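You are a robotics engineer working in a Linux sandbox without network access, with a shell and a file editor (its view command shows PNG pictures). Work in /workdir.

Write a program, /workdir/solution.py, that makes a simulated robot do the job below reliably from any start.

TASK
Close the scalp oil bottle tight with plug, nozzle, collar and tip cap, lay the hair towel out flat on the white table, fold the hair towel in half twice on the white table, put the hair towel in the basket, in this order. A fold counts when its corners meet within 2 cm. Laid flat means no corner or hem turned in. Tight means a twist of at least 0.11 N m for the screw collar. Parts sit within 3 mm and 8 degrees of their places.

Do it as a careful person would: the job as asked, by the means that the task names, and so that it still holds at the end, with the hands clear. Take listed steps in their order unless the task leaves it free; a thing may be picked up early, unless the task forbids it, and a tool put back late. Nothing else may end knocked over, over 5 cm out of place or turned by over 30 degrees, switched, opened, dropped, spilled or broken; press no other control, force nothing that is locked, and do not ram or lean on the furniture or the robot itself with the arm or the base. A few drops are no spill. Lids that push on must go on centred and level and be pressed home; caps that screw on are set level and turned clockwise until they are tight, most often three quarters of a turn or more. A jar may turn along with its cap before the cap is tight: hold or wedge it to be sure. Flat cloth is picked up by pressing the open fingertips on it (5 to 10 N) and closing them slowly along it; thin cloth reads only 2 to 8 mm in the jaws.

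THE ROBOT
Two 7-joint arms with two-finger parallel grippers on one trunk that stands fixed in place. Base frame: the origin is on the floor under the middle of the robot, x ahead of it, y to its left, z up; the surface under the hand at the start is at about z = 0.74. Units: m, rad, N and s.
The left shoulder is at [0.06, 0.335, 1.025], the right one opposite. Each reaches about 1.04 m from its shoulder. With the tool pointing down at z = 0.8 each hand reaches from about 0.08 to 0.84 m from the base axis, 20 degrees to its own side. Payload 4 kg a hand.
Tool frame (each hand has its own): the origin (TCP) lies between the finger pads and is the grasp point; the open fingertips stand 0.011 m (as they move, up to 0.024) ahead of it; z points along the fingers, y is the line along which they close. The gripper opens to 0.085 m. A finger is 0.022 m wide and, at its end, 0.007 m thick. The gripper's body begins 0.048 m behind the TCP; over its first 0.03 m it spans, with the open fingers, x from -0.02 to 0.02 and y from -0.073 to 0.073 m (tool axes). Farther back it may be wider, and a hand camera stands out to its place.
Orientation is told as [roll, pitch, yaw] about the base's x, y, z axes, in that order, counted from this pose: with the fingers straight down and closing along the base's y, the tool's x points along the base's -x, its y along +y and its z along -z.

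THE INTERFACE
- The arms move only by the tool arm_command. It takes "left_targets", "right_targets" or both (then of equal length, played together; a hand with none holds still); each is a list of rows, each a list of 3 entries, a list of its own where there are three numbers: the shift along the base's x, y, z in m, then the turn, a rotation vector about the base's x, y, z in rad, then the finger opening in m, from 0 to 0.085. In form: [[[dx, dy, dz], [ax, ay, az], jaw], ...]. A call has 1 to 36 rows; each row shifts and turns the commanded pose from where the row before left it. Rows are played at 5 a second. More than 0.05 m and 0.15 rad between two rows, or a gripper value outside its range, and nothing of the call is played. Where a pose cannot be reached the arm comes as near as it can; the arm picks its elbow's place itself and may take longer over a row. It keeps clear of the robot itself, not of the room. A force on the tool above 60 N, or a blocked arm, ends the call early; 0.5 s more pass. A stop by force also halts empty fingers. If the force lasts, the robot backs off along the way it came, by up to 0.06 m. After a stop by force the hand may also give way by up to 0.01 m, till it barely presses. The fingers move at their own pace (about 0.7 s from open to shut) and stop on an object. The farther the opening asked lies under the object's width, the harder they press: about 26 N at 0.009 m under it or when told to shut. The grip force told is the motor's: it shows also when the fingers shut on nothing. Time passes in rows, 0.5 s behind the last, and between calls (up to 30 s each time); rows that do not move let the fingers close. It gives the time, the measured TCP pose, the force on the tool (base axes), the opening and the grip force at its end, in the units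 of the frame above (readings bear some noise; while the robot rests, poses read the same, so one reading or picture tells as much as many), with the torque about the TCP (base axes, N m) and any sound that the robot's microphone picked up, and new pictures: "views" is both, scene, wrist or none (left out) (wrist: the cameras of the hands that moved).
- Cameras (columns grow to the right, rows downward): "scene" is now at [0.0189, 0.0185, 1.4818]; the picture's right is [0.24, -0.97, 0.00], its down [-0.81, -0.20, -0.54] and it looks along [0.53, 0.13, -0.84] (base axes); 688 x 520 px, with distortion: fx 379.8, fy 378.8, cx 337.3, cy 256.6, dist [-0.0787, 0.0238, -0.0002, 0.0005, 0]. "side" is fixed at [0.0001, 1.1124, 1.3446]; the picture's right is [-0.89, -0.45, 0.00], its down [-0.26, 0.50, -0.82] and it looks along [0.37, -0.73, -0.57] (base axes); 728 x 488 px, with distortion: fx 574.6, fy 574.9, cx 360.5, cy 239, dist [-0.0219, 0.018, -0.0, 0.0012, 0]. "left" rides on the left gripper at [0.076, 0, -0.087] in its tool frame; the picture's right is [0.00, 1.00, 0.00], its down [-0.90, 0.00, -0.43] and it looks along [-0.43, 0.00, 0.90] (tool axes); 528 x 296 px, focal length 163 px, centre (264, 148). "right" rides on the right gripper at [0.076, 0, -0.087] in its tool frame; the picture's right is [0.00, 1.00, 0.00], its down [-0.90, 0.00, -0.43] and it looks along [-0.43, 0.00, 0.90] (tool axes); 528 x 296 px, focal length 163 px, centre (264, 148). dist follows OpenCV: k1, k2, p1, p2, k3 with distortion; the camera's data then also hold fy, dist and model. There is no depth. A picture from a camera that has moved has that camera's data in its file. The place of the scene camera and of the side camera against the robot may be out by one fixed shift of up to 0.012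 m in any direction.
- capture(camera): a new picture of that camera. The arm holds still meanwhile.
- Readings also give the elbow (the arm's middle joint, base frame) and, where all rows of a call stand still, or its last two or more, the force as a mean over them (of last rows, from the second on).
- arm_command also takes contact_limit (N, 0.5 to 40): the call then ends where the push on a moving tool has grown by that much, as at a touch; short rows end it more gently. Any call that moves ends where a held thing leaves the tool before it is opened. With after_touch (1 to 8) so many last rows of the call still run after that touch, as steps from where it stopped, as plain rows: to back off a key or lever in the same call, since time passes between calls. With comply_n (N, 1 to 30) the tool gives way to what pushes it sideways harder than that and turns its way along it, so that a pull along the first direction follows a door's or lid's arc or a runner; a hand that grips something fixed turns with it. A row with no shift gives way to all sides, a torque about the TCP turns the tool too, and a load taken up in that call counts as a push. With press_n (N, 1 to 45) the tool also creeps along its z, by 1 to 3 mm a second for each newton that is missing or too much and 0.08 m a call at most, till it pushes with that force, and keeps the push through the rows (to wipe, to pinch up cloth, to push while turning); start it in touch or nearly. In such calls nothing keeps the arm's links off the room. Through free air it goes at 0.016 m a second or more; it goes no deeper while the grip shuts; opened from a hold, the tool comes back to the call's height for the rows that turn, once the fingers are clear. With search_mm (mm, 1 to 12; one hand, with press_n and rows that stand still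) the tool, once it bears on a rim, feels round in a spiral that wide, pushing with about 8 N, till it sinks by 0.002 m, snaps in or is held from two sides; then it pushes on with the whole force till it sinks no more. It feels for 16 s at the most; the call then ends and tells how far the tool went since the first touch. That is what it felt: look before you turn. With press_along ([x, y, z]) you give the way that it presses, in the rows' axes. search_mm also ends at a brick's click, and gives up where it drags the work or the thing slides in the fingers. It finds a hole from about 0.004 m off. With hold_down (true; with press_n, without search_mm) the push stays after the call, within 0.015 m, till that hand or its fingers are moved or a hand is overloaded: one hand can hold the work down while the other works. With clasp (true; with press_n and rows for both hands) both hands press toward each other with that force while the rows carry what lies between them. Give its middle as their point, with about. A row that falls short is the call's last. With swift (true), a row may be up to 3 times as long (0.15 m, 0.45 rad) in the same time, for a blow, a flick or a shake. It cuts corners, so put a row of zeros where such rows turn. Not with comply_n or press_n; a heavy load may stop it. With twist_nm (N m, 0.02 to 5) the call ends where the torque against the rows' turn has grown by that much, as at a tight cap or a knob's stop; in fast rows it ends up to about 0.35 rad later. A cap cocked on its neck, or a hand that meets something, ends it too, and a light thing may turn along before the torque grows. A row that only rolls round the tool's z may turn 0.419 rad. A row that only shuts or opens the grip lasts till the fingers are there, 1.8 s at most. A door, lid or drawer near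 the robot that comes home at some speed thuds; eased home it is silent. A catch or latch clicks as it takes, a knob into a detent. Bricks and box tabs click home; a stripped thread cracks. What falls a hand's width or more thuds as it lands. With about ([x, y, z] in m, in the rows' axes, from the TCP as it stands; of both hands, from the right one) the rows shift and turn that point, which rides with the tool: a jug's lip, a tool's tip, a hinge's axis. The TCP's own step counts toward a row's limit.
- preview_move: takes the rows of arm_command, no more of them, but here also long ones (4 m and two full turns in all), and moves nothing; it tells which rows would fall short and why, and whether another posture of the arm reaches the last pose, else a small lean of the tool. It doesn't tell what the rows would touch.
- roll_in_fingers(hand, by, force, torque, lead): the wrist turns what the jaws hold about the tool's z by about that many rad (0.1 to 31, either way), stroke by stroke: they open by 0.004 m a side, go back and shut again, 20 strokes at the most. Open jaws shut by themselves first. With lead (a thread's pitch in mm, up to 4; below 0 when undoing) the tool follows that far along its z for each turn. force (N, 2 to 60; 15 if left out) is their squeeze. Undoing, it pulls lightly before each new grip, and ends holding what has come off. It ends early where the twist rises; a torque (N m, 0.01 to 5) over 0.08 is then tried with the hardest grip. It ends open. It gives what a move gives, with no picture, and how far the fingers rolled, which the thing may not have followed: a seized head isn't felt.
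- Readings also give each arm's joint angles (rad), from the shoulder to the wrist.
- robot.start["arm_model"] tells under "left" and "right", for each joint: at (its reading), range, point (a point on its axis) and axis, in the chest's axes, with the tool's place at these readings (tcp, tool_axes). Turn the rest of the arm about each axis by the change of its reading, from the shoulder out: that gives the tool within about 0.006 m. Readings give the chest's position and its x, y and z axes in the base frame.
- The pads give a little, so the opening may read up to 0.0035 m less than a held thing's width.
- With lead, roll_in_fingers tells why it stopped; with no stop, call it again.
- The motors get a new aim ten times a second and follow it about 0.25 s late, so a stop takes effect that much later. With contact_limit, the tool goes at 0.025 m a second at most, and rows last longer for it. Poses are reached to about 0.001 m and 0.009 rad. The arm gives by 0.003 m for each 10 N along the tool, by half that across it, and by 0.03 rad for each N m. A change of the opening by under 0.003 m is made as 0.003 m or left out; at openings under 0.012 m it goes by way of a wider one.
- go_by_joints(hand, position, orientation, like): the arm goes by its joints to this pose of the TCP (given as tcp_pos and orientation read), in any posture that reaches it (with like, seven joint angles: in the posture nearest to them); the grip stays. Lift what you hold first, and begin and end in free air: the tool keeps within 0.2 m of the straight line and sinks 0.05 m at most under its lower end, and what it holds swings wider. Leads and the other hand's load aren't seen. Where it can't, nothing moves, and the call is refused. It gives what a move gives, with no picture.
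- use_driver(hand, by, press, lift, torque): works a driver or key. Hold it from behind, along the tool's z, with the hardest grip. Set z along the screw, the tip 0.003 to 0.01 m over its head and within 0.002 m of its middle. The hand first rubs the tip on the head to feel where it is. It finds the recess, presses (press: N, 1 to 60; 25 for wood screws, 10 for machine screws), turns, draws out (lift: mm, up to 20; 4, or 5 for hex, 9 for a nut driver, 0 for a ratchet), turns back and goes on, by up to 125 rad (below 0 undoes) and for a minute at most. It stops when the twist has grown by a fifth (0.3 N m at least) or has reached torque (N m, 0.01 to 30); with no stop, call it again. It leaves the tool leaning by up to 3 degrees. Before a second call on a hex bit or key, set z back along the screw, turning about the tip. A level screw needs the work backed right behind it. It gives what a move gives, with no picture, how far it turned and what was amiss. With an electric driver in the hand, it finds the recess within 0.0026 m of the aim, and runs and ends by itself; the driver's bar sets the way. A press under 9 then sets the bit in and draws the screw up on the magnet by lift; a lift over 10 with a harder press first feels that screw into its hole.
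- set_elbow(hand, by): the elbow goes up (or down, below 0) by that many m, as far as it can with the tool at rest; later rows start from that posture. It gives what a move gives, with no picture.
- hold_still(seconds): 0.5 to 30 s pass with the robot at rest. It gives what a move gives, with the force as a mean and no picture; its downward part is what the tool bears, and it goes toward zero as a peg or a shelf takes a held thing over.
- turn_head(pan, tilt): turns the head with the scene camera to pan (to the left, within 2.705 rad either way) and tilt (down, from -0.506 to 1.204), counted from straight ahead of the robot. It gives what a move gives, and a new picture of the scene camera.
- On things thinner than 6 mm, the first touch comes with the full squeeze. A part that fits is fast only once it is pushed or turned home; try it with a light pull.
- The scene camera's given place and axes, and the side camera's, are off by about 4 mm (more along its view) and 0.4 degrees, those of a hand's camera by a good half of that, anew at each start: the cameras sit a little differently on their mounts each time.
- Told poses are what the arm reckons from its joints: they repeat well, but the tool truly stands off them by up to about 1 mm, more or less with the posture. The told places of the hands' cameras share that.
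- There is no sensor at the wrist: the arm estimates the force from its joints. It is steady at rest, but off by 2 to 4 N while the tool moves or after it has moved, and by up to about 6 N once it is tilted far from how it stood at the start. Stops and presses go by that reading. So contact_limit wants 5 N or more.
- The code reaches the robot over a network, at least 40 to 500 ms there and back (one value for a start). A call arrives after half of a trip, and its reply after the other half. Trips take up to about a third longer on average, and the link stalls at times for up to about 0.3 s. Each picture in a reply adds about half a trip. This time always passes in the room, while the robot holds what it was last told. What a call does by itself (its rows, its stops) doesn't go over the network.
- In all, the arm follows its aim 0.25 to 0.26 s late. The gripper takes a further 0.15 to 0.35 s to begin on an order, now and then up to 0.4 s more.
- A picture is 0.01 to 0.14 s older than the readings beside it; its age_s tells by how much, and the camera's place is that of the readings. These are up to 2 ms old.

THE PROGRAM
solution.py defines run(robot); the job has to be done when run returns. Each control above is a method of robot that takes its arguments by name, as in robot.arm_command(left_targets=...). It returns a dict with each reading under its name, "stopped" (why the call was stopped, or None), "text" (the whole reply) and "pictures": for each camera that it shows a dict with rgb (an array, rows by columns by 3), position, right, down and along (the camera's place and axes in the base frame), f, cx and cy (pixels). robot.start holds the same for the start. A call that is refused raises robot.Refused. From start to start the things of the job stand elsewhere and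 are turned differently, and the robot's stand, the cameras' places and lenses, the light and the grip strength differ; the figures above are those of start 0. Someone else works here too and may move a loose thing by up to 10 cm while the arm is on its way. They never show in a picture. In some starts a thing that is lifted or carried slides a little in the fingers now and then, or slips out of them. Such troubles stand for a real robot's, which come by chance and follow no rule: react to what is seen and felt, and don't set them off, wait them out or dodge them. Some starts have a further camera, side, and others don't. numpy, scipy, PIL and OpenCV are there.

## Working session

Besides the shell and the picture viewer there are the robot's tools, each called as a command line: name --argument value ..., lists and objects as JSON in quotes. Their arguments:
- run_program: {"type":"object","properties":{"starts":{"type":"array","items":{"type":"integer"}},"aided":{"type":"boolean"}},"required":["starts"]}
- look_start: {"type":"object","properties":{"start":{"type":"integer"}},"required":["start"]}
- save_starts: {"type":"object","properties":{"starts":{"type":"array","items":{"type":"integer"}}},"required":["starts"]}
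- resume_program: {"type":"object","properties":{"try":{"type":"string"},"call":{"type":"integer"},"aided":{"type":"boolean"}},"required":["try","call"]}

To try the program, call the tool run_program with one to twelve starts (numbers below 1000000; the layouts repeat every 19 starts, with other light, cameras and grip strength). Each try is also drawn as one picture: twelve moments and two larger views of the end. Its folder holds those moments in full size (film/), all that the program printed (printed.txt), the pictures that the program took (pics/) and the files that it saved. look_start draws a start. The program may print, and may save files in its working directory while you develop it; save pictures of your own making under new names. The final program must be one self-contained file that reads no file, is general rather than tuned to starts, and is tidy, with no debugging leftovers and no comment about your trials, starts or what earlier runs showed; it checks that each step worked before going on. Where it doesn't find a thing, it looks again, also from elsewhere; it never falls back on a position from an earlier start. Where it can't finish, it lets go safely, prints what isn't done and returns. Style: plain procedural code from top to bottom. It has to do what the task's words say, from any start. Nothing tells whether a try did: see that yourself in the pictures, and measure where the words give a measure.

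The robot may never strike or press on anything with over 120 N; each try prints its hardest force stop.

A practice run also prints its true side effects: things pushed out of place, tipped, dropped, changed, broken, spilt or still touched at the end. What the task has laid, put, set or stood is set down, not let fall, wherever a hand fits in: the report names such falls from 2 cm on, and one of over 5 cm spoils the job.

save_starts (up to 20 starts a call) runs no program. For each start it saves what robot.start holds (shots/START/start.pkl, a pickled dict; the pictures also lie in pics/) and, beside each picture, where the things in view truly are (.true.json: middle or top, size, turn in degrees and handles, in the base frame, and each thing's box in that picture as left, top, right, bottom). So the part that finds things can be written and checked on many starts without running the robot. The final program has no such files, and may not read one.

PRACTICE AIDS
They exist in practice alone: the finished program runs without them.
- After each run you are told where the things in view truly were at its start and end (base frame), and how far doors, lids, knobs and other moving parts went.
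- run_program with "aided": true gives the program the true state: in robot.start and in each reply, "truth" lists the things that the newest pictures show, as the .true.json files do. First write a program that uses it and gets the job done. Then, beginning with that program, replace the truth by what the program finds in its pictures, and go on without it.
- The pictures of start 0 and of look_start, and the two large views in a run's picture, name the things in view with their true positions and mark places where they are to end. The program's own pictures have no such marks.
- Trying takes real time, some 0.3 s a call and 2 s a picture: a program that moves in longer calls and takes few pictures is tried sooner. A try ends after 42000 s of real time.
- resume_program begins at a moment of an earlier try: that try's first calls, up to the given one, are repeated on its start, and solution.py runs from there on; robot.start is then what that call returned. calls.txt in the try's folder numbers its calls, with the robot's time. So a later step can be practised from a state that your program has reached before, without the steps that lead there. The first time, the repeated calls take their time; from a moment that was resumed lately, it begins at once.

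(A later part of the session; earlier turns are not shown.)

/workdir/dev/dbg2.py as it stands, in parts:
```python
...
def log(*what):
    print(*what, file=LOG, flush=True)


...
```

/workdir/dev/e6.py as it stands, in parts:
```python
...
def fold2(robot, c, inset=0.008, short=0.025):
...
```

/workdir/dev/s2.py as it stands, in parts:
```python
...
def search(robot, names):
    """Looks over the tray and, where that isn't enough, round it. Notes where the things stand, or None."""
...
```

View /workdir/runs/065_start173/film.png

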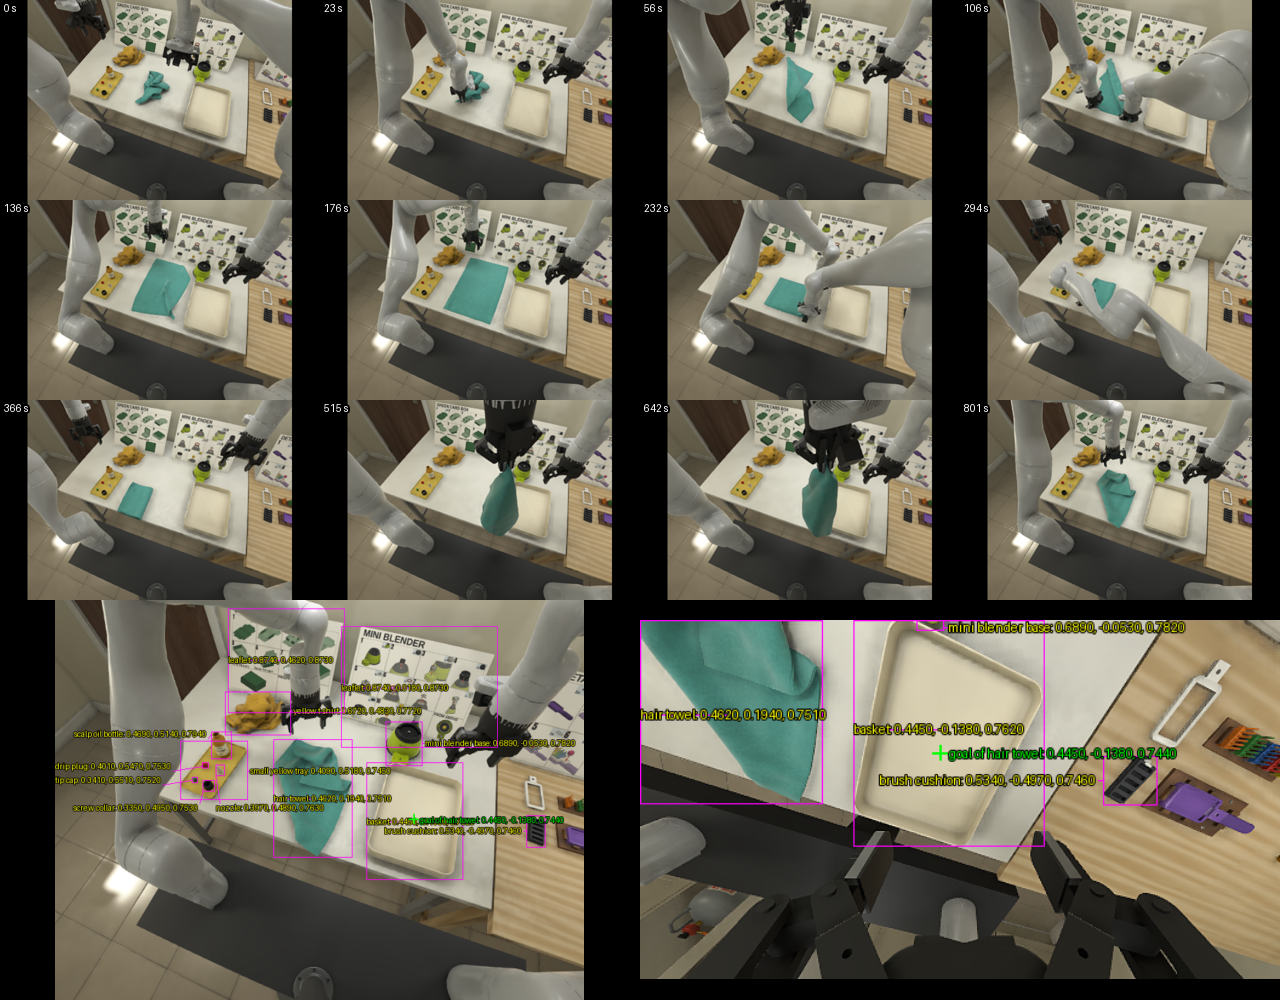

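```bash
cd /workdir && for s in 150 152 160 151 173; do echo == $s; awk '/MEET/{f=1} /TAKE OUT|ACTION/{if(f)exit} f' runs/065_start$s/log.txt | grep -E "PINCHED|carried|behind|look|LEFT|STOWED" | sed -E 's/ top .*//' | cut -c1-150 | head -24; done
```

```text
== 150
   PINCHED SBc tcp [505.0, 313.0, 772.0] w 0.0135 252.7 [[513, 323, 746], [513, 320, 744], [509, 310, 743], [496, 323, 804]] 0.24
   carried 253.8 [[492, 318, 754], [492, 316, 751], [488, 305, 749], [489, 313, 814]] 0.24
   behind right 0.0
   look 8 261.6 [[448, 342, 747], [452, 342, 743], [474, 308, 743], [444, 335, 772]] 0.27
   PINCHED SAc tcp [488.0, 311.0, 771.0] w 0.0124 276.5 [[497, 324, 751], [492, 330, 743], [493, 312, 743], [481, 325, 802]] 0.24
   carried 277.6 [[480, 318, 760], [471, 326, 751], [474, 307, 752], [477, 315, 813]] 0.25
   behind right 0.0
   look 9 285.6 [[436, 349, 755], [437, 350, 748], [453, 316, 743], [432, 338, 774]] 0.27
   PINCHED SEc tcp [480.0, 313.0, 770.0] w 0.014 300.6 [[488, 328, 756], [492, 327, 745], [480, 305, 743], [470, 326, 803]] 0.24
   carried 301.9 [[467, 324, 765], [468, 324, 754], [455, 303, 752], [463, 316, 816]] 0.23
   behind right 0.0
   look 10 309.8 [[418, 358, 749], [418, 357, 744], [416, 342, 743], [416, 344, 761]] 0.27
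   PINCHED SDc tcp [454.0, 321.0, 773.0] w 0.0116 323.8 [[462, 340, 755], [465, 339, 751], [455, 322, 749], [457, 337, 791]] 0.25
   carried 324.9 [[451, 333, 763], [453, 332, 757], [444, 315, 757], [452, 328, 799]] 0.24
   behind right 0.0
   look 11 332.9 [[408, 358, 753], [410, 358, 747], [407, 345, 743], [406, 343, 760]] 0.27
   look 12 336.5 [[408, 358, 753], [410, 358, 747], [407, 345, 743], [406, 343, 760]] 0.27
   PINCHED SB tcp [454.0, 317.0, 771.0] w 0.0143 348.4 [[464, 334, 745], [465, 332, 750], [457, 317, 742], [447, 331, 804]] 0.24
   carried 349.5 [[445, 330, 754], [446, 328, 758], [436, 314, 747], [440, 322, 814]] 0.23
   behind right 0.0
   LEFT SB tcp [534.0, -101.0, 890.0] w 0.0491 367.1 [[510, -60, 765], [514, -60, 757], [532, -85, 747], [507, -73, 786]] 0.26
   look 13 369.8 [[510, -60, 765], [514, -60, 757], [532, -85, 747], [507, -73, 786]] 0.26
STOWED True 369.8 3065
== 152
   PINCHED SBc tcp [409.0, 253.0, 770.0] w 0.0148 271.1 [[414, 263, 745], [416, 262, 744], [408, 247, 743], [400, 254, 801]] 0.25
   carried 272.8 [[396, 261, 756], [397, 260, 755], [389, 245, 754], [398, 246, 813]] 0.24
   behind right 0.0
   look 8 282.1 [[355, 288, 747], [371, 271, 748], [350, 285, 743], [349, 279, 769]] 0.27
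   PINCHED SAc tcp [390.0, 252.0, 771.0] w 0.0133 297.4 [[399, 271, 751], [402, 262, 746], [398, 264, 748], [387, 260, 803]] 0.24
   carried 299.2 [[384, 265, 760], [384, 258, 751], [379, 261, 754], [385, 250, 812]] 0.24
   behind right 0.0
   look 9 307.9 [[342, 292, 756], [379, 265, 748], [340, 288, 744], [337, 277, 778]] 0.26
   PINCHED SEc tcp [380.0, 246.0, 770.0] w 0.0129 324.6 [[378, 276, 801], [393, 258, 749], [391, 263, 746], [378, 259, 808]] 0.24
   carried 326.7 [[377, 271, 816], [377, 260, 760], [375, 265, 758], [377, 254, 820]] 0.23
   behind right 0.0
   look 10 335.6 [[326, 304, 752], [327, 306, 746], [325, 292, 743], [324, 289, 763]] 0.27
   PINCHED SDc tcp [360.0, 263.0, 771.0] w 0.0144 352.6 [[365, 278, 758], [369, 279, 751], [362, 267, 748], [366, 272, 795]] 0.25
   carried 355.0 [[356, 276, 769], [359, 278, 761], [351, 266, 757], [362, 268, 804]] 0.25
   behind right 0.0
   look 11 364.9 [[318, 307, 753], [319, 310, 747], [315, 296, 743], [316, 293, 764]] 0.27
   look 12 368.1 [[318, 307, 753], [319, 310, 747], [315, 296, 743], [316, 293, 764]] 0.27
   PINCHED SB tcp [358.0, 262.0, 771.0] w 0.0148 381.6 [[364, 285, 773], [370, 277, 745], [362, 266, 741], [352, 267, 805]] 0.24
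   carried 383.3 [[356, 281, 786], [354, 278, 755], [345, 268, 750], [350, 259, 815]] 0.24
   behind right 0.0
   LEFT SB tcp [432.0, -156.0, 890.0] w 0.0481 402.3 [[398, -113, 754], [395, -110, 747], [395, -130, 747], [395, -130, 768]] 0.27
   look 13 405.7 [[398, -113, 754], [395, -110, 747], [395, -130, 747], [395, -130, 768]] 0.27
STOWED True 405.7 3369
== 160
   PINCHED SEc tcp [401.0, 202.0, 770.0] w 0.0124 276.5 [[406, 221, 762], [410, 215, 743], [406, 204, 743], [391, 209, 797]] 0.24
   carried 278.4 [[392, 221, 776], [389, 217, 756], [383, 206, 750], [389, 204, 812]] 0.24
   behind right 0.0
   look 8 286.9 [[339, 244, 754], [336, 245, 748], [338, 234, 743], [339, 230, 763]] 0.27
   PINCHED SAc tcp [384.0, 205.0, 770.0] w 0.0132 302.7 [[388, 224, 761], [390, 223, 754], [386, 210, 745], [376, 211, 798]] 0.24
   carried 304.3 [[373, 225, 774], [374, 224, 767], [368, 212, 758], [368, 208, 812]] 0.24
   behind right 0.0
   look 9 313.7 [[321, 250, 754], [321, 252, 748], [319, 241, 743], [320, 235, 763]] 0.27
   PINCHED SBc tcp [371.0, 209.0, 771.0] w 0.0128 330.3 [[373, 228, 769], [378, 227, 750], [374, 216, 744], [362, 216, 804]] 0.24
   carried 331.8 [[360, 228, 783], [360, 227, 764], [355, 217, 757], [357, 210, 818]] 0.23
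   behind right 0.0
   look 10 340.6 [[305, 259, 752], [300, 261, 746], [303, 247, 743], [304, 242, 763]] 0.26
   PINCHED SDc tcp [340.0, 222.0, 772.0] w 0.0116 356.7 [[339, 245, 792], [348, 242, 757], [342, 228, 747], [343, 230, 791]] 0.25
   carried 358.2 [[339, 239, 806], [342, 239, 769], [334, 225, 759], [342, 224, 802]] 0.25
   behind right 0.0
   look 11 366.9 [[291, 264, 753], [289, 265, 741], [296, 250, 726], [293, 245, 763]] 0.27
   look 12 370.9 [[291, 264, 753], [289, 265, 741], [296, 250, 726], [293, 245, 763]] 0.27
   PINCHED SA tcp [331.0, 222.0, 771.0] w 0.012 383.1 [[337, 255, 793], [326, 248, 750], [335, 227, 748], [336, 237, 793]] 0.23
   carried 384.7 [[332, 251, 808], [313, 248, 766], [321, 228, 761], [331, 233, 805]] 0.23
   behind right 0.546875
   LEFT SA tcp [309.0, 230.0, 882.0] w 0.0476 389.0 [[278, 276, 738], [280, 278, 722], [292, 262, 712], [274, 255, 747]] 0.26
   look 13 393.9 [[278, 276, 738], [280, 278, 723], [292, 262, 713], [274, 255, 747]] 0.26
   look 14 398.7 [[278, 276, 738], [280, 278, 723], [292, 262, 713], [274, 255, 747]] 0.26
   look 15 401.6 [[278, 276, 738], [280, 278, 723], [292, 262, 713], [274, 255, 747]] 0.26
== 151
   PINCHED SBc tcp [403.0, 201.0, 771.0] w 0.0151 256.2 [[402, 215, 772], [409, 222, 749], [407, 209, 745], [396, 204, 781]] 0.24
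   carried 257.5 [[393, 212, 786], [395, 221, 763], [392, 208, 758], [388, 198, 795]] 0.24
   behind right 0.0
   look 8 265.6 [[346, 237, 757], [345, 246, 746], [348, 234, 743], [339, 222, 764]] 0.27
   PINCHED SEc tcp [389.0, 208.0, 770.0] w 0.0144 281.6 [[389, 228, 788], [397, 229, 754], [394, 213, 745], [382, 209, 801]] 0.25
   carried 283.1 [[381, 225, 802], [381, 228, 767], [376, 213, 758], [379, 202, 814]] 0.24
   behind right 0.0
   look 9 290.7 [[329, 246, 757], [330, 257, 745], [330, 242, 743], [322, 232, 764]] 0.27
   PINCHED SAc tcp [367.0, 215.0, 771.0] w 0.0137 304.7 [[370, 233, 790], [378, 231, 748], [371, 218, 746], [364, 215, 799]] 0.24
   carried 306.0 [[364, 231, 803], [364, 233, 761], [358, 220, 760], [363, 211, 811]] 0.24
   behind right 0.0
   look 10 315.0 [[315, 257, 757], [318, 268, 745], [315, 252, 743], [310, 242, 765]] 0.27
   PINCHED SDc tcp [350.0, 227.0, 772.0] w 0.014 331.1 [[352, 238, 770], [359, 244, 750], [352, 231, 747], [353, 231, 793]] 0.25
   carried 332.4 [[345, 234, 783], [349, 242, 762], [342, 229, 760], [350, 226, 804]] 0.24
   behind right 0.0
   look 11 340.6 [[306, 261, 754], [307, 273, 745], [302, 258, 742], [303, 249, 766]] 0.26
   look 12 344.6 [[306, 261, 754], [307, 273, 745], [302, 258, 742], [303, 249, 766]] 0.26
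   PINCHED SB tcp [344.0, 225.0, 771.0] w 0.0158 360.9 [[348, 231, 747], [342, 245, 742], [335, 235, 742], [331, 228, 795]] 0.24
   carried 362.2 [[335, 232, 761], [328, 243, 749], [324, 242, 743], [329, 223, 812]] 0.24
   behind right 0.25
   LEFT SB tcp [425.0, -206.0, 888.0] w 0.0497 380.9 [[399, -185, 760], [403, -194, 752], [394, -208, 747], [394, -197, 786]] 0.26
   look 13 383.8 [[399, -185, 760], [403, -194, 752], [394, -208, 747], [394, -197, 786]] 0.26
STOWED True 383.8 3254
== 173
   PINCHED SEc tcp [348.0, 308.0, 771.0] w 0.0151 270.2 [[353, 321, 749], [357, 324, 750], [352, 312, 744], [348, 315, 793]] 0.24
   carried 271.9 [[338, 319, 761], [342, 323, 760], [336, 311, 755], [345, 309, 803]] 0.24
   behind right 0.0
   look 8 279.7 [[288, 345, 753], [291, 347, 748], [289, 338, 743], [291, 329, 767]] 0.26
   PINCHED SAc tcp [332.0, 308.0, 771.0] w 0.014 294.5 [[337, 323, 749], [340, 326, 750], [336, 315, 745], [328, 318, 796]] 0.24
   carried 295.9 [[323, 323, 760], [326, 325, 760], [321, 315, 756], [327, 314, 808]] 0.24
   behind right 0.0
   look 9 304.0 [[273, 351, 752], [279, 350, 747], [275, 342, 743], [277, 333, 766]] 0.27
   PINCHED SBc tcp [322.0, 310.0, 771.0] w 0.0128 318.2 [[331, 328, 746], [332, 325, 746], [316, 327, 742], [314, 314, 803]] 0.25
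   carried 319.8 [[317, 326, 756], [318, 324, 757], [301, 330, 743], [312, 310, 815]] 0.24
   behind right 0.3125
   look 10 327.5 [[274, 350, 757], [293, 344, 748], [262, 348, 743], [272, 333, 788]] 0.27
   PINCHED SDc tcp [305.0, 310.0, 772.0] w 0.0121 341.9 [[309, 333, 764], [313, 330, 763], [311, 325, 751], [307, 319, 800]] 0.23
   carried 343.4 [[300, 330, 775], [302, 327, 773], [300, 322, 761], [303, 314, 811]] 0.23
   behind right 0.0
   look 11 351.1 [[249, 354, 754], [251, 359, 748], [249, 350, 743], [252, 338, 765]] 0.26
   look 12 354.9 [[249, 354, 754], [251, 359, 748], [249, 350, 743], [252, 338, 765]] 0.26
   PINCHED SA tcp [269.0, 321.0, 932.0] w 0.0664 359.4 [[249, 354, 754], [251, 359, 748], [249, 350, 743], [252, 338, 765]] 0.26
   LEFT SA tcp [269.0, 321.0, 1032.0] w 0.0583 362.8 [[249, 354, 754], [251, 359, 748], [249, 350, 743], [252, 338, 765]] 0.26
   look 13 366.4 [[249, 354, 754], [251, 359, 748], [249, 350, 743], [252, 338, 765]] 0.26
   look 14 371.0 [[249, 354, 754], [251, 359, 748], [249, 350, 743], [252, 338, 765]] 0.26
   look 15 374.8 [[249, 354, 754], [251, 359, 748], [249, 350, 743], [252, 338, 765]] 0.26
   PINCHED SA tcp [274.0, 315.0, 935.0] w 0.0664 380.0 [[249, 354, 754], [251, 359, 748], [249, 350, 743], [252, 338, 765]] 0.26
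   LEFT SA tcp [272.0, 315.0, 1033.0] w 0.0583 384.1 [[249, 354, 754], [251, 359, 748], [249, 350, 743], [252, 338, 765]] 0.26
```

```bash
cd /workdir && cat tools/t42.py | head -40; cat > tools/t45.py <<'E'
# layer corners after fold 2, relative to the bottom one
import re,sys,glob,numpy as np
A=[]
for r in sys.argv[1:]:
  for d in sorted(glob.glob('/workdir/runs/%s_start*'%r)):
    try: L=open(d+'/log.txt').read().split('\n')
    except OSError: continue
    for i,l in enumerate(L):
        if 'STAGGER' not in l: continue
        c=np.array(eval(re.findall(r'\[\[.*?\]\]',l)[0])); c=c[np.argsort(c[:,2])]
        w=[x for x in L[max(0,i-25):i] if x.startswith('pinched')]
        w=re.findall(r' w (\S+)',w[-1]) if w else None
        rel=c[1:,:2]-c[0,:2]; sp=np.linalg.norm(c[:,None,:2]-c[:,:2],axis=2).max()
        print(d.split('/')[-1],rel.tolist(),(c[:,2]-740).tolist(),round(sp),re.search(r'STAGGER (\[.*?\])',l)[1],w)
        A.append(rel)
A=np.array(A); print(len(A),np.median(A,0),A.std(0))
E
python3 tools/t45.py 060 062 063 065
```

```text
import re,sys,glob
for d in sorted(glob.glob('/workdir/runs/%s_start*'%sys.argv[1])):
    print('==',d[-3:],open(d+'/printed.txt').read()[:-80].strip())
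    last=None
    for l in open(d+'/log.txt'):
        if l.startswith(('SHORT','STOP')) and 'changed by as much' not in l: print(l[:250].strip())
        m=re.match(r'call (\S+) .* R (\[.*?\]) (\[.*?\]) elbow (\[.*?\])',l)
        if m:
            j=eval(m[3])
            if last is not None and max(abs(a-b) for a,b in zip(j,last))>.1 and float(m[1])>12: print(m[1],[round(v,2) for v in eval(m[2])],[round(v,2) for v in j],[round(v,2) for v in eval(m[4])])
            last=j
065_start147 [[-1, 10], [-2, 11], [5, -5]] [3, 9, 14, 21] 17 [7.0, 20.5] ['0.006']
065_start148 [[0, 11], [-6, 6], [-2, -4]] [3, 9, 17, 28] 15 [0.0, 12.5] ['0.008']
065_start149 [[-2, 10], [0, 4], [-4, -11]] [3, 9, 16, 28] 21 [0.0, 19.0] ['0.0072']
065_start149 [[0, 10], [-1, 9], [5, -10]] [3, 8, 20, 21] 21 [12.0, 21.0] ['0.0064']
065_start150 [[-5, 10], [-4, 9], [0, -1]] [3, 9, 17, 24] 12 [1.0, 14.5] ['0.0067']
065_start151 [[-4, 13], [-4, 3], [-8, -8]] [3, 7, 17, 27] 21 [0.0, 19.5] ['0.0086']
065_start152 [[1, 15], [1, 10], [8, 2]] [3, 8, 16, 22] 15 [7.5, 18.0] ['0.007']
065_start156 [[-1, 15], [-2, 10], [-2, 1]] [3, 8, 17, 27] 15 [-0.0, 10.5] ['0.0081']
065_start158 [[-3, 9], [-3, 6], [10, -4]] [3, 9, 16, 21] 18 [12.0, 17.5] ['0.0072']
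065_start158 [[-3, 13], [-4, 12], [1, 10]] [3, 8, 15, 20] 13 [2.0, 4.5] ['0.0085']
065_start160 [[-4, 13], [-2, 12], [2, -2]] [3, 9, 15, 23] 16 [2.5, 19.0] ['0.0068']
065_start160 [[-2, 12], [-1, 9], [6, -8]] [3, 8, 15, 21] 22 [10.0, 21.5] ['0.0068']
065_start173 [[-1, 11], [-3, 5], [6, -7]] [3, 9, 16, 26] 19 [9.5, 20.5] ['0.0079']
065_start176 [[0, 13], [5, 21], [10, 5]] [3, 10, 18, 21] 22 [11.5, 20.0] ['0.0059']
065_start183 [[-2, 10], [2, 13], [7, 5]] [3, 8, 14, 20] 13 [4.0, 8.5] ['0.0064']
15 [[-2. 11.]
 [-2.  9.]
 [ 5. -4.]] [[1.68126936 1.84992492]
 [2.67830792 4.2998708 ]
 [5.15708789 5.90893861]]
```

```bash
cd /workdir && for r in $(ls runs | cut -c1-3 | sort -u | tail -16); do d=$(ls -d runs/${r}_* | head -1); echo "$r $(ls -d runs/${r}_* | wc -l) $(grep -h -E 'short = |offsets = ' $d/solution.py | tr -s ' ' | tr '\n' ' ' | cut -c1-290) $(grep -h -o -E '2: \(0.0[0-9]*, [^)]*\)' $d/solution.py|head -1)"; done; awk '/FOLD1/{f=1} f' runs/065_start176/log.txt | head -32 | cut -c1-200
```

```text
050 1  xy, offsets = grid(middle, size, 0.001), grid(np.zeros(2), 0.07, 0.001)  offsets = {hand: np.array([beyond, 0.012]) for hand, beyond in zip(HANDS, V["beyond1"])}  offsets = {"left": -V["off2"] * ahead, "right": -V["off2"] * ahead}  
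051 1  xy, offsets = grid(middle, size, 0.001), grid(np.zeros(2), 0.07, 0.001)  offsets = {hand: np.array([beyond, 0.012]) for hand, beyond in zip(HANDS, V["beyond1"])}  offsets = {"left": -V["off2"] * ahead, "right": -V["off2"] * ahead}  
052 12  xy, offsets = grid(middle, size, 0.001), grid(np.zeros(2), 0.07, 0.001)  offsets = {hand: np.array([beyond, V["shift"]]) for hand, beyond in zip(HANDS, V["beyond1"])}  offsets = {"left": -V["off2"] * ahead, "right": -V["off2"] * ahead}  
053 12  xy, offsets = grid(middle, size, 0.001), grid(np.zeros(2), 0.07, 0.001)  offsets = {hand: np.array([beyond, V["shift"]]) for hand, beyond in zip(HANDS, V["beyond1"])}  offsets = {"left": -V["off2"] * ahead, "right": -V["off2"] * ahead}  
054 12  xy, offsets = grid(middle, size, 0.001), grid(np.zeros(2), 0.07, 0.001)  offsets = {hand: np.array([beyond, V["shift"]]) for hand, beyond in zip(HANDS, V["beyond1"])}  offsets = {"left": -V["off2"] * ahead, "right": -V["off2"] * ahead}  
055 1  
056 1  
057 12  xy, offsets = grid(middle, size, 0.001), grid(np.zeros(2), 0.07, 0.001)  offsets = {hand: np.array([beyond, V["shift"]]) for hand, beyond in zip(HANDS, V["beyond1"])}  offsets = {"left": -V["off2"] * ahead, "right": -V["off2"] * ahead}  
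058 12  xy, offsets = grid(middle, size, 0.001), grid(np.zeros(2), 0.07, 0.001)  offsets = {hand: np.array([beyond, V["shift"]]) for hand, beyond in zip(HANDS, V["beyond1"])}  offsets = dict.fromkeys(HANDS, -V["off2"] * ahead + V["back2"] * across(ahead))  
059 12  xy, offsets = grid(middle, size, 0.001), grid(np.zeros(2), 0.07, 0.001)  offsets = {hand: np.array([beyond, V["shift"]]) for hand, beyond in zip(HANDS, V["beyond1"])}  short = np.interp(width("right"), *V["off2"])  offsets = dict.fromkeys(HANDS, V["back2"] * across(ahead) - short * ahead) 
060 1  xy, offsets = grid(middle, size, 0.001), grid(np.zeros(2), 0.07, 0.001)  offsets = {hand: np.array([beyond, V["shift"]]) for hand, beyond in zip(HANDS, V["beyond1"])}  short = np.interp(width("right"), *V["off2"])  offsets = dict.fromkeys(HANDS, V["back2"] * across(ahead) - short * ahead) 
061 12  xy, offsets = grid(middle, size, 0.001), grid(np.zeros(2), 0.07, 0.001)  offsets = {"left": np.array([0.037, 0.0115]), "right": np.array([0.047, 0.0115])}  short = np.interp(width("right"), [0.0058, 0.0064], [0.0265, 0.031])  offsets = dict.fromkeys(HANDS, 0.003 * across(ahead) - short *  2: (0.06, 11, 0.034, 0.06, 0.003)
062 1  xy, offsets = grid(middle, size, 0.001), grid(np.zeros(2), 0.07, 0.001)  offsets = {"left": np.array([0.037, 0.0115]), "right": np.array([0.047, 0.0115])}  short = np.interp(width("right"), [0.0058, 0.0064], [0.0265, 0.031])  offsets = dict.fromkeys(HANDS, 0.003 * across(ahead) - short *  2: (0.06, 11, 0.034, 0.06, 0.003)
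063 12  xy, offsets = grid(middle, size, 0.001), grid(np.zeros(2), 0.07, 0.001)  offsets = {"left": np.array([0.037, 0.0115]), "right": np.array([0.047, 0.0115])}  short = np.interp(width("right"), [0.0058, 0.0064], [0.0265, 0.031])  offsets = dict.fromkeys(HANDS, 0.003 * across(ahead) - short *  2: (0.06, 11, 0.034, 0.06, 0.003)
064 10  xy, offsets = grid(middle, size, 0.001), grid(np.zeros(2), 0.07, 0.001)  offsets = {"left": np.array([0.037, 0.0115]), "right": np.array([0.047, 0.0115])}  short = np.interp(width("right"), [0.0058, 0.0064], [0.0265, 0.031])  offsets = dict.fromkeys(HANDS, 0.003 * across(ahead) - short *  2: (0.06, 11, 0.034, 0.06, 0.003)
065 12  xy, offsets = grid(middle, size, 0.001), grid(np.zeros(2), 0.07, 0.001)  offsets = {"left": np.array([0.037, 0.0115]), "right": np.array([0.047, 0.0115])}  short = np.interp(width("right"), [0.0058, 0.0064], [0.0265, 0.031])  offsets = dict.fromkeys(HANDS, 0.003 * across(ahead) - short *  2: (0.06, 11, 0.034, 0.06, 0.003)
FOLD1 258.6
shape? 1 [0.223 0.296 0.22  0.308] 0.0053
   gaps [ 3.   0.5 -0.5  0. ] [639.9  85.7]
   gaps [3.5 2.5 0.5 0. ] [413.7  88.3]
pinched t 272.6 r 2300 l [0.6143, 0.1233, 0.7683, -3.1621, 0.0629, -0.0033] F [-2.5, -2.0, 11.4] w 0.0071 39.5
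pinched t 272.6 r 2300 r [0.4432, 0.1265, 0.7696, -0.0257, 0.0657, -0.0117] F [-1.0, -2.3, 11.3] w 0.0059 27.2
SHORT 274.3 left [0.614, 0.124, 0.795, -3.162, -0.0, -0.0] [-0.001, 0.003, -0.008, -0.0, -0.001, 0.007] [0.222, 0.941, -0.253, 1.264, 0.243, 0.972, -0.492]
SHORT 274.3 right [0.441, 0.126, 0.795, -0.026, 0.0, -0.0] [-0.002, -0.0, -0.007, 0.007, -0.004, 0.01] [0.822, 0.934, -0.101, 1.243, 0.091, 0.979, 2.19]
carry 274.3 [([0.612, 0.127, 0.787, -3.162, -0.001, 0.007], 0.0065, [-0.1, 0.2, -1.1]), ([0.439, 0.126, 0.788, -0.019, -0.004, 0.01], 0.0043, [-0.2, -1.9, -0.5])]
   carried 274.3 [[415, 126, 781], [422, 396, 749], [422, 383, 743], [418, 125, 770]] 0.47 top 0.8
   behind left 0.0
   behind right 0.0
carry 277.5 [([0.615, 0.224, 0.864, -3.164, -0.0, -0.002], 0.0065, [0.5, -0.5, -1.2]), ([0.443, 0.226, 0.864, -0.024, -0.002, -0.002], 0.0043, [-0.1, -0.9, 1.7])]
   carried 277.5 [[419, 227, 857], [422, 396, 749], [422, 383, 743], [422, 226, 845]] 0.31 top 0.876
   gaps [10.5  5.  -1.   1.5] [649.5 383.8]
   gaps [ 4.5  3.   2.5 -1. ] [421.6 397.6]
AIM [0.531  0.3643] -0.064
carry 282.0 [([0.617, 0.358, 0.785, -3.223, -0.005, 0.0], 0.0065, [-0.3, -0.9, 2.1]), ([0.445, 0.37, 0.786, -0.095, 0.248, -0.128], 0.0043, [0.8, -2.0, 5.7])]
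   look 8 291.8 [[426, 409, 758], [421, 401, 750], [421, 388, 743], [431, 393, 761]] 0.27 top 0.776
   quad [[412, 247], [647, 249], [645, 403], [431, 411]] tips [([0.414, 0.254], 1.58), ([0.646, 0.258], 1.77), ([0.649, 0.396], 1.68), ([0.43, 0.407], 1.72)] hems []
FOLD2 291.8
shape? 2 [0.235 0.154 0.215 0.165] 0.0087
   gaps [ 6.5  1.5  0.  -0.5] [424.1 411.9]
   STAGGER [11.5, 20.0] 294.4 [[426, 409, 758], [421, 401, 750], [421, 388, 743], [431, 393, 761]] 0.27 top 0.776
MEET True
   gaps [ 5.   2.5  0.5 -1. ] [425.3 412.8]
pinched t 309.4 r 2602 r [0.474, 0.3742, 0.774, -2.0585, 0.1491, -0.3549] F [-1.4, -3.0, 16.7] w 0.0127 40.2
   PINCHED SBc tcp [474.0, 374.0, 774.0] w 0.0127 309.4 [[483, 389, 751], [478, 378, 747], [473, 369, 747], [467, 385, 799]] 0.24 top 0.799
SHORT 311.0 right [0.462, 0.367, 0.795, -2.058, 0.26, -0.149] [-0.003, -0.003, -0.014, -0.004, -0.013, -0.003] [1.098, 1.29, 0.23, 0.489, -0.236, 1.084, 0.094]
carry 311.0 [([0.459, 0.364, 0.781, -2.063, 0.247, -0.152], 0.0121, [0.8, -0.7, 2.9])]
   carried 311.0 [[463, 382, 758], [458, 371, 754], [453, 362, 754], [458, 372, 808]] 0.24 top 0.808
   behind right 0.0
```

```bash
cd /workdir && cat > tools/t45.py <<'E'
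# layer corners after fold 2, relative to the bottom one, with the aim
import re,sys,glob,numpy as np
A=[]
for r in sys.argv[1:]:
  for d in sorted(glob.glob('/workdir/runs/%s_start*'%r)):
    try: L=open(d+'/log.txt').read().split('\n')
    except OSError: continue
    for i,l in enumerate(L):
        if not l.startswith('FOLD2'): continue
        lk=next(x for x in L[i::-1] if re.match(r'\s+look \d+ \S+ ',x))
        if '[[' not in lk: continue
        c=np.array(eval(re.findall(r'\[\[.*?\]\]',lk)[0])); c=c[np.argsort(c[:,2],kind='stable')]
        j=max(k for k in range(i) if L[k].startswith('AIM'))
        car=[x for x in L[:j] if x.startswith('carry')][-1]
        w=[float(x) for x in re.findall(r'\], (0\.\d+), \[',car)]
        pw=[float(re.search(r' w (\S+)',x)[1]) for x in L[max(0,j-20):j] if x.startswith('pinched')][-1]
        cd=[x for x in L[:j] if x.strip().startswith('carried')][-1]
        tc=eval(car[car.index('['):])[1][0]
        cc=np.array(eval(re.findall(r'\[\[.*?\]\]',cd)[0])); cc=cc[np.argsort(cc[:,2])][2:]
        last=eval(L[j+1][L[j+1].index('['):])[1][0] if L[j+1].startswith('carry') else eval(next(x for x in L[j:] if x.startswith('carry')).split(' ',2)[2])[1][0]
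        rel=c[1:,:2]-c[0,:2]; sp=np.linalg.norm(c[:,None,:2]-c[:,:2],axis=2).max()
        short=np.interp(w[1],[.0058,.0064],[26.5,31])
        print(d.split('/')[-1].replace('_start',' '),rel.tolist(),'sp',round(sp),'w',round(pw*1e3,1),round(w[1]*1e3,1),'short %.1f'%short,'held',(cc-np.array(tc[:3])*1e3).round().astype(int).tolist(),'tcp-L1',(np.array(last[:2])*1e3-c[0,:2]).round().astype(int).tolist())
        A.append(np.r_[rel.ravel(),w[1]*1e3,short])
A=np.array(A); np.save('v/fold2.npy',A); print(len(A),np.median(A,0),A.std(0).round(1))
def spreads(dx,dy,d1=0):
    c=np.zeros((len(A),4,2)); c[:,1:]=A[:,:6].reshape(-1,3,2); c[:,2:]+=[dx,dy]
    c[:,1,1]+=d1; c[:,3,1]+=d1
    return np.linalg.norm(c[:,:,None]-c[:,None],axis=3).max((1,2))
for d1 in (-2,0,2):
 for dx in (-4,-2,0,2):
  print(d1,dx,[(dy,round(spreads(dx,dy,d1).mean(),1),int((spreads(dx,dy,d1)>20).sum())) for dy in (-2,0,2,3,4,6)])
E
python3 tools/t45.py 059 060 062 063 065
```

```text
059 123 [[-1, 14], [-2, 26], [10, 25]] sp 27 w 8.4 6.3 short 30.2 held [[-22, 2, 10], [4, -2, 11]] tcp-L1 [24, -15]
059 124 [[-2, 12], [-3, 10], [3, 6]] sp 12 w 6.8 5.3 short 26.5 held [[-24, 1, -5], [-12, -2, -1]] tcp-L1 [21, -25]
059 125 [[-6, 12], [-9, 13], [-2, 5]] sp 16 w 7.6 6.8 short 31.0 held [[-17, -2, 8], [-21, 1, 15]] tcp-L1 [17, -25]
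059 126 [[-3, 9], [-5, 8], [1, -9]] sp 18 w 7.2 6.8 short 31.0 held [[-18, -1, -10], [-22, 0, 12]] tcp-L1 [21, -29]
059 127 [[-2, 13], [0, 19], [10, 11]] sp 19 w 6.1 5.7 short 26.5 held [[-18, -1, -4], [-26, 2, 4]] tcp-L1 [26, -19]
059 128 [[-3, 11], [-1, 18], [3, 10]] sp 18 w 5.9 5.5 short 26.5 held [[-23, -1, -2], [-26, 2, 2]] tcp-L1 [21, -23]
059 129 [[-1, 11], [-10, 26], [8, -48]] sp 76 w 5.1 5.1 short 26.5 held [[-11, -1, 6], [-23, 1, 9]] tcp-L1 [19, -17]
059 130 [[-2, 13], [-2, 15], [5, 7]] sp 15 w 7.7 7.2 short 31.0 held [[-21, -2, -19], [-23, -1, 8]] tcp-L1 [24, -21]
059 131 [[-1, 11], [-2, 18], [2, 10]] sp 18 w 9.2 7.3 short 31.0 held [[-22, -3, -18], [-23, 0, 10]] tcp-L1 [21, -27]
059 132 [[-2, 16], [-2, 15], [3, 7]] sp 16 w 6.4 4.8 short 26.5 held [[-20, -1, -10], [-27, 2, -8]] tcp-L1 [24, -14]
059 133 [[-4, 8], [-2, 24], [-5, 6]] sp 24 w 8.8 7.6 short 31.0 held [[-14, -2, -7], [-25, -9, 10]] tcp-L1 [22, -26]
059 134 [[-5, 11], [-3, 10], [-2, -6]] sp 17 w 6.3 4.8 short 26.5 held [[-22, -2, -9], [-26, 1, -6]] tcp-L1 [22, -23]
065 147 [[-1, 10], [-2, 11], [5, -5]] sp 17 w 6.0 5.2 short 26.5 held [[-18, -1, -9], [-25, 2, -5]] tcp-L1 [21, -24]
065 148 [[0, 11], [-6, 6], [-2, -4]] sp 15 w 8.0 6.0 short 28.0 held [[-15, -3, -24], [-27, 3, -7]] tcp-L1 [19, -30]
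065 149 [[-2, 10], [0, 4], [-4, -11]] sp 21 w 7.2 5.2 short 26.5 held [[-15, -3, -22], [-26, 2, -8]] tcp-L1 [22, -22]
065 149 [[0, 10], [-1, 9], [5, -10]] sp 21 w 6.4 5.2 short 26.5 held [[-22, -1, -19], [-24, -1, -3]] tcp-L1 [25, -18]
065 150 [[-5, 10], [-4, 9], [0, -1]] sp 12 w 6.7 5.1 short 26.5 held [[-25, 1, -5], [-19, -2, -5]] tcp-L1 [22, -21]
065 151 [[-4, 13], [-4, 3], [-8, -8]] sp 21 w 8.6 6.5 short 31.0 held [[-15, -4, -23], [-26, 2, -5]] tcp-L1 [20, -21]
065 152 [[1, 15], [1, 10], [8, 2]] sp 15 w 7.0 5.6 short 26.5 held [[-19, -1, -7], [-26, 2, -6]] tcp-L1 [25, -16]
065 156 [[-1, 15], [-2, 10], [-2, 1]] sp 15 w 8.1 6.0 short 28.0 held [[-15, -3, -25], [-24, 3, -7]] tcp-L1 [21, -16]
065 158 [[-3, 9], [-3, 6], [10, -4]] sp 18 w 7.2 4.8 short 26.5 held [[-17, -1, -9], [-25, 1, -6]] tcp-L1 [25, -21]
065 158 [[-3, 13], [-4, 12], [1, 10]] sp 13 w 8.5 6.4 short 31.0 held [[-5, -2, -7], [-26, 3, -6]] tcp-L1 [22, -27]
065 160 [[-4, 13], [-2, 12], [2, -2]] sp 16 w 6.8 5.2 short 26.5 held [[-21, -1, -9], [-26, 2, -5]] tcp-L1 [24, -18]
065 160 [[-2, 12], [-1, 9], [6, -8]] sp 22 w 6.8 4.8 short 26.5 held [[-22, 0, -19], [-27, 2, -7]] tcp-L1 [27, -18]
065 173 [[-1, 11], [-3, 5], [6, -7]] sp 19 w 7.9 4.9 short 26.5 held [[-17, -1, -8], [-26, 1, -6]] tcp-L1 [25, -20]
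065 176 [[0, 13], [5, 21], [10, 5]] sp 22 w 5.9 4.3 short 26.5 held [[-21, 0, -19], [-24, 1, -7]] tcp-L1 [24, -18]
065 183 [[-2, 10], [2, 13], [7, 5]] sp 13 w 6.4 6.0 short 28.0 held [[-19, -1, -5], [-24, 2, 1]] tcp-L1 [25, -22]
27 [-2.  11.  -2.  11.   3.   1.   5.5 26.5] [ 1.7  1.9  2.9  6.3  4.9 12.4  0.9  2. ]
-2 -4 [(-2, np.float64(20.2), 8), (0, np.float64(20.4), 8), (2, np.float64(20.9), 10), (3, np.float64(21.3), 10), (4, np.float64(21.8), 10), (6, np.float64(22.9), 12)]
-2 -2 [(-2, np.float64(20.0), 9), (0, np.float64(20.1), 8), (2, np.float64(20.6), 9), (3, np.float64(21.0), 9), (4, np.float64(21.4), 10), (6, np.float64(22.6), 12)]
-2 0 [(-2, np.float64(20.1), 9), (0, np.float64(20.0), 8), (2, np.float64(20.4), 9), (3, np.float64(20.8), 9), (4, np.float64(21.3), 9), (6, np.float64(22.4), 12)]
-2 2 [(-2, np.float64(20.3), 11), (0, np.float64(20.2), 9), (2, np.float64(20.5), 8), (3, np.float64(20.8), 9), (4, np.float64(21.2), 9), (6, np.float64(22.3), 12)]
0 -4 [(-2, np.float64(20.2), 8), (0, np.float64(20.1), 8), (2, np.float64(20.5), 8), (3, np.float64(20.9), 8), (4, np.float64(21.3), 8), (6, np.float64(22.4), 10)]
0 -2 [(-2, np.float64(20.1), 9), (0, np.float64(19.9), 8), (2, np.float64(20.2), 7), (3, np.float64(20.6), 7), (4, np.float64(21.0), 8), (6, np.float64(22.0), 10)]
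0 0 [(-2, np.float64(20.2), 9), (0, np.float64(19.9), 8), (2, np.float64(20.1), 7), (3, np.float64(20.4), 7), (4, np.float64(20.8), 7), (6, np.float64(21.8), 10)]
0 2 [(-2, np.float64(20.5), 11), (0, np.float64(20.2), 9), (2, np.float64(20.2), 7), (3, np.float64(20.5), 7), (4, np.float64(20.8), 7), (6, np.float64(21.7), 10)]
2 -4 [(-2, np.float64(20.5), 8), (0, np.float64(20.3), 8), (2, np.float64(20.4), 8), (3, np.float64(20.7), 8), (4, np.float64(21.1), 8), (6, np.float64(22.1), 10)]
2 -2 [(-2, np.float64(20.5), 9), (0, np.float64(20.2), 8), (2, np.float64(20.2), 7), (3, np.float64(20.4), 7), (4, np.float64(20.8), 8), (6, np.float64(21.7), 10)]
2 0 [(-2, np.float64(20.6), 9), (0, np.float64(20.3), 8), (2, np.float64(20.3), 7), (3, np.float64(20.4), 7), (4, np.float64(20.7), 7), (6, np.float64(21.5), 10)]
2 2 [(-2, np.float64(20.9), 11), (0, np.float64(20.6), 9), (2, np.float64(20.5), 7), (3, np.float64(20.5), 7), (4, np.float64(20.7), 7), (6, np.float64(21.6), 10)]
```

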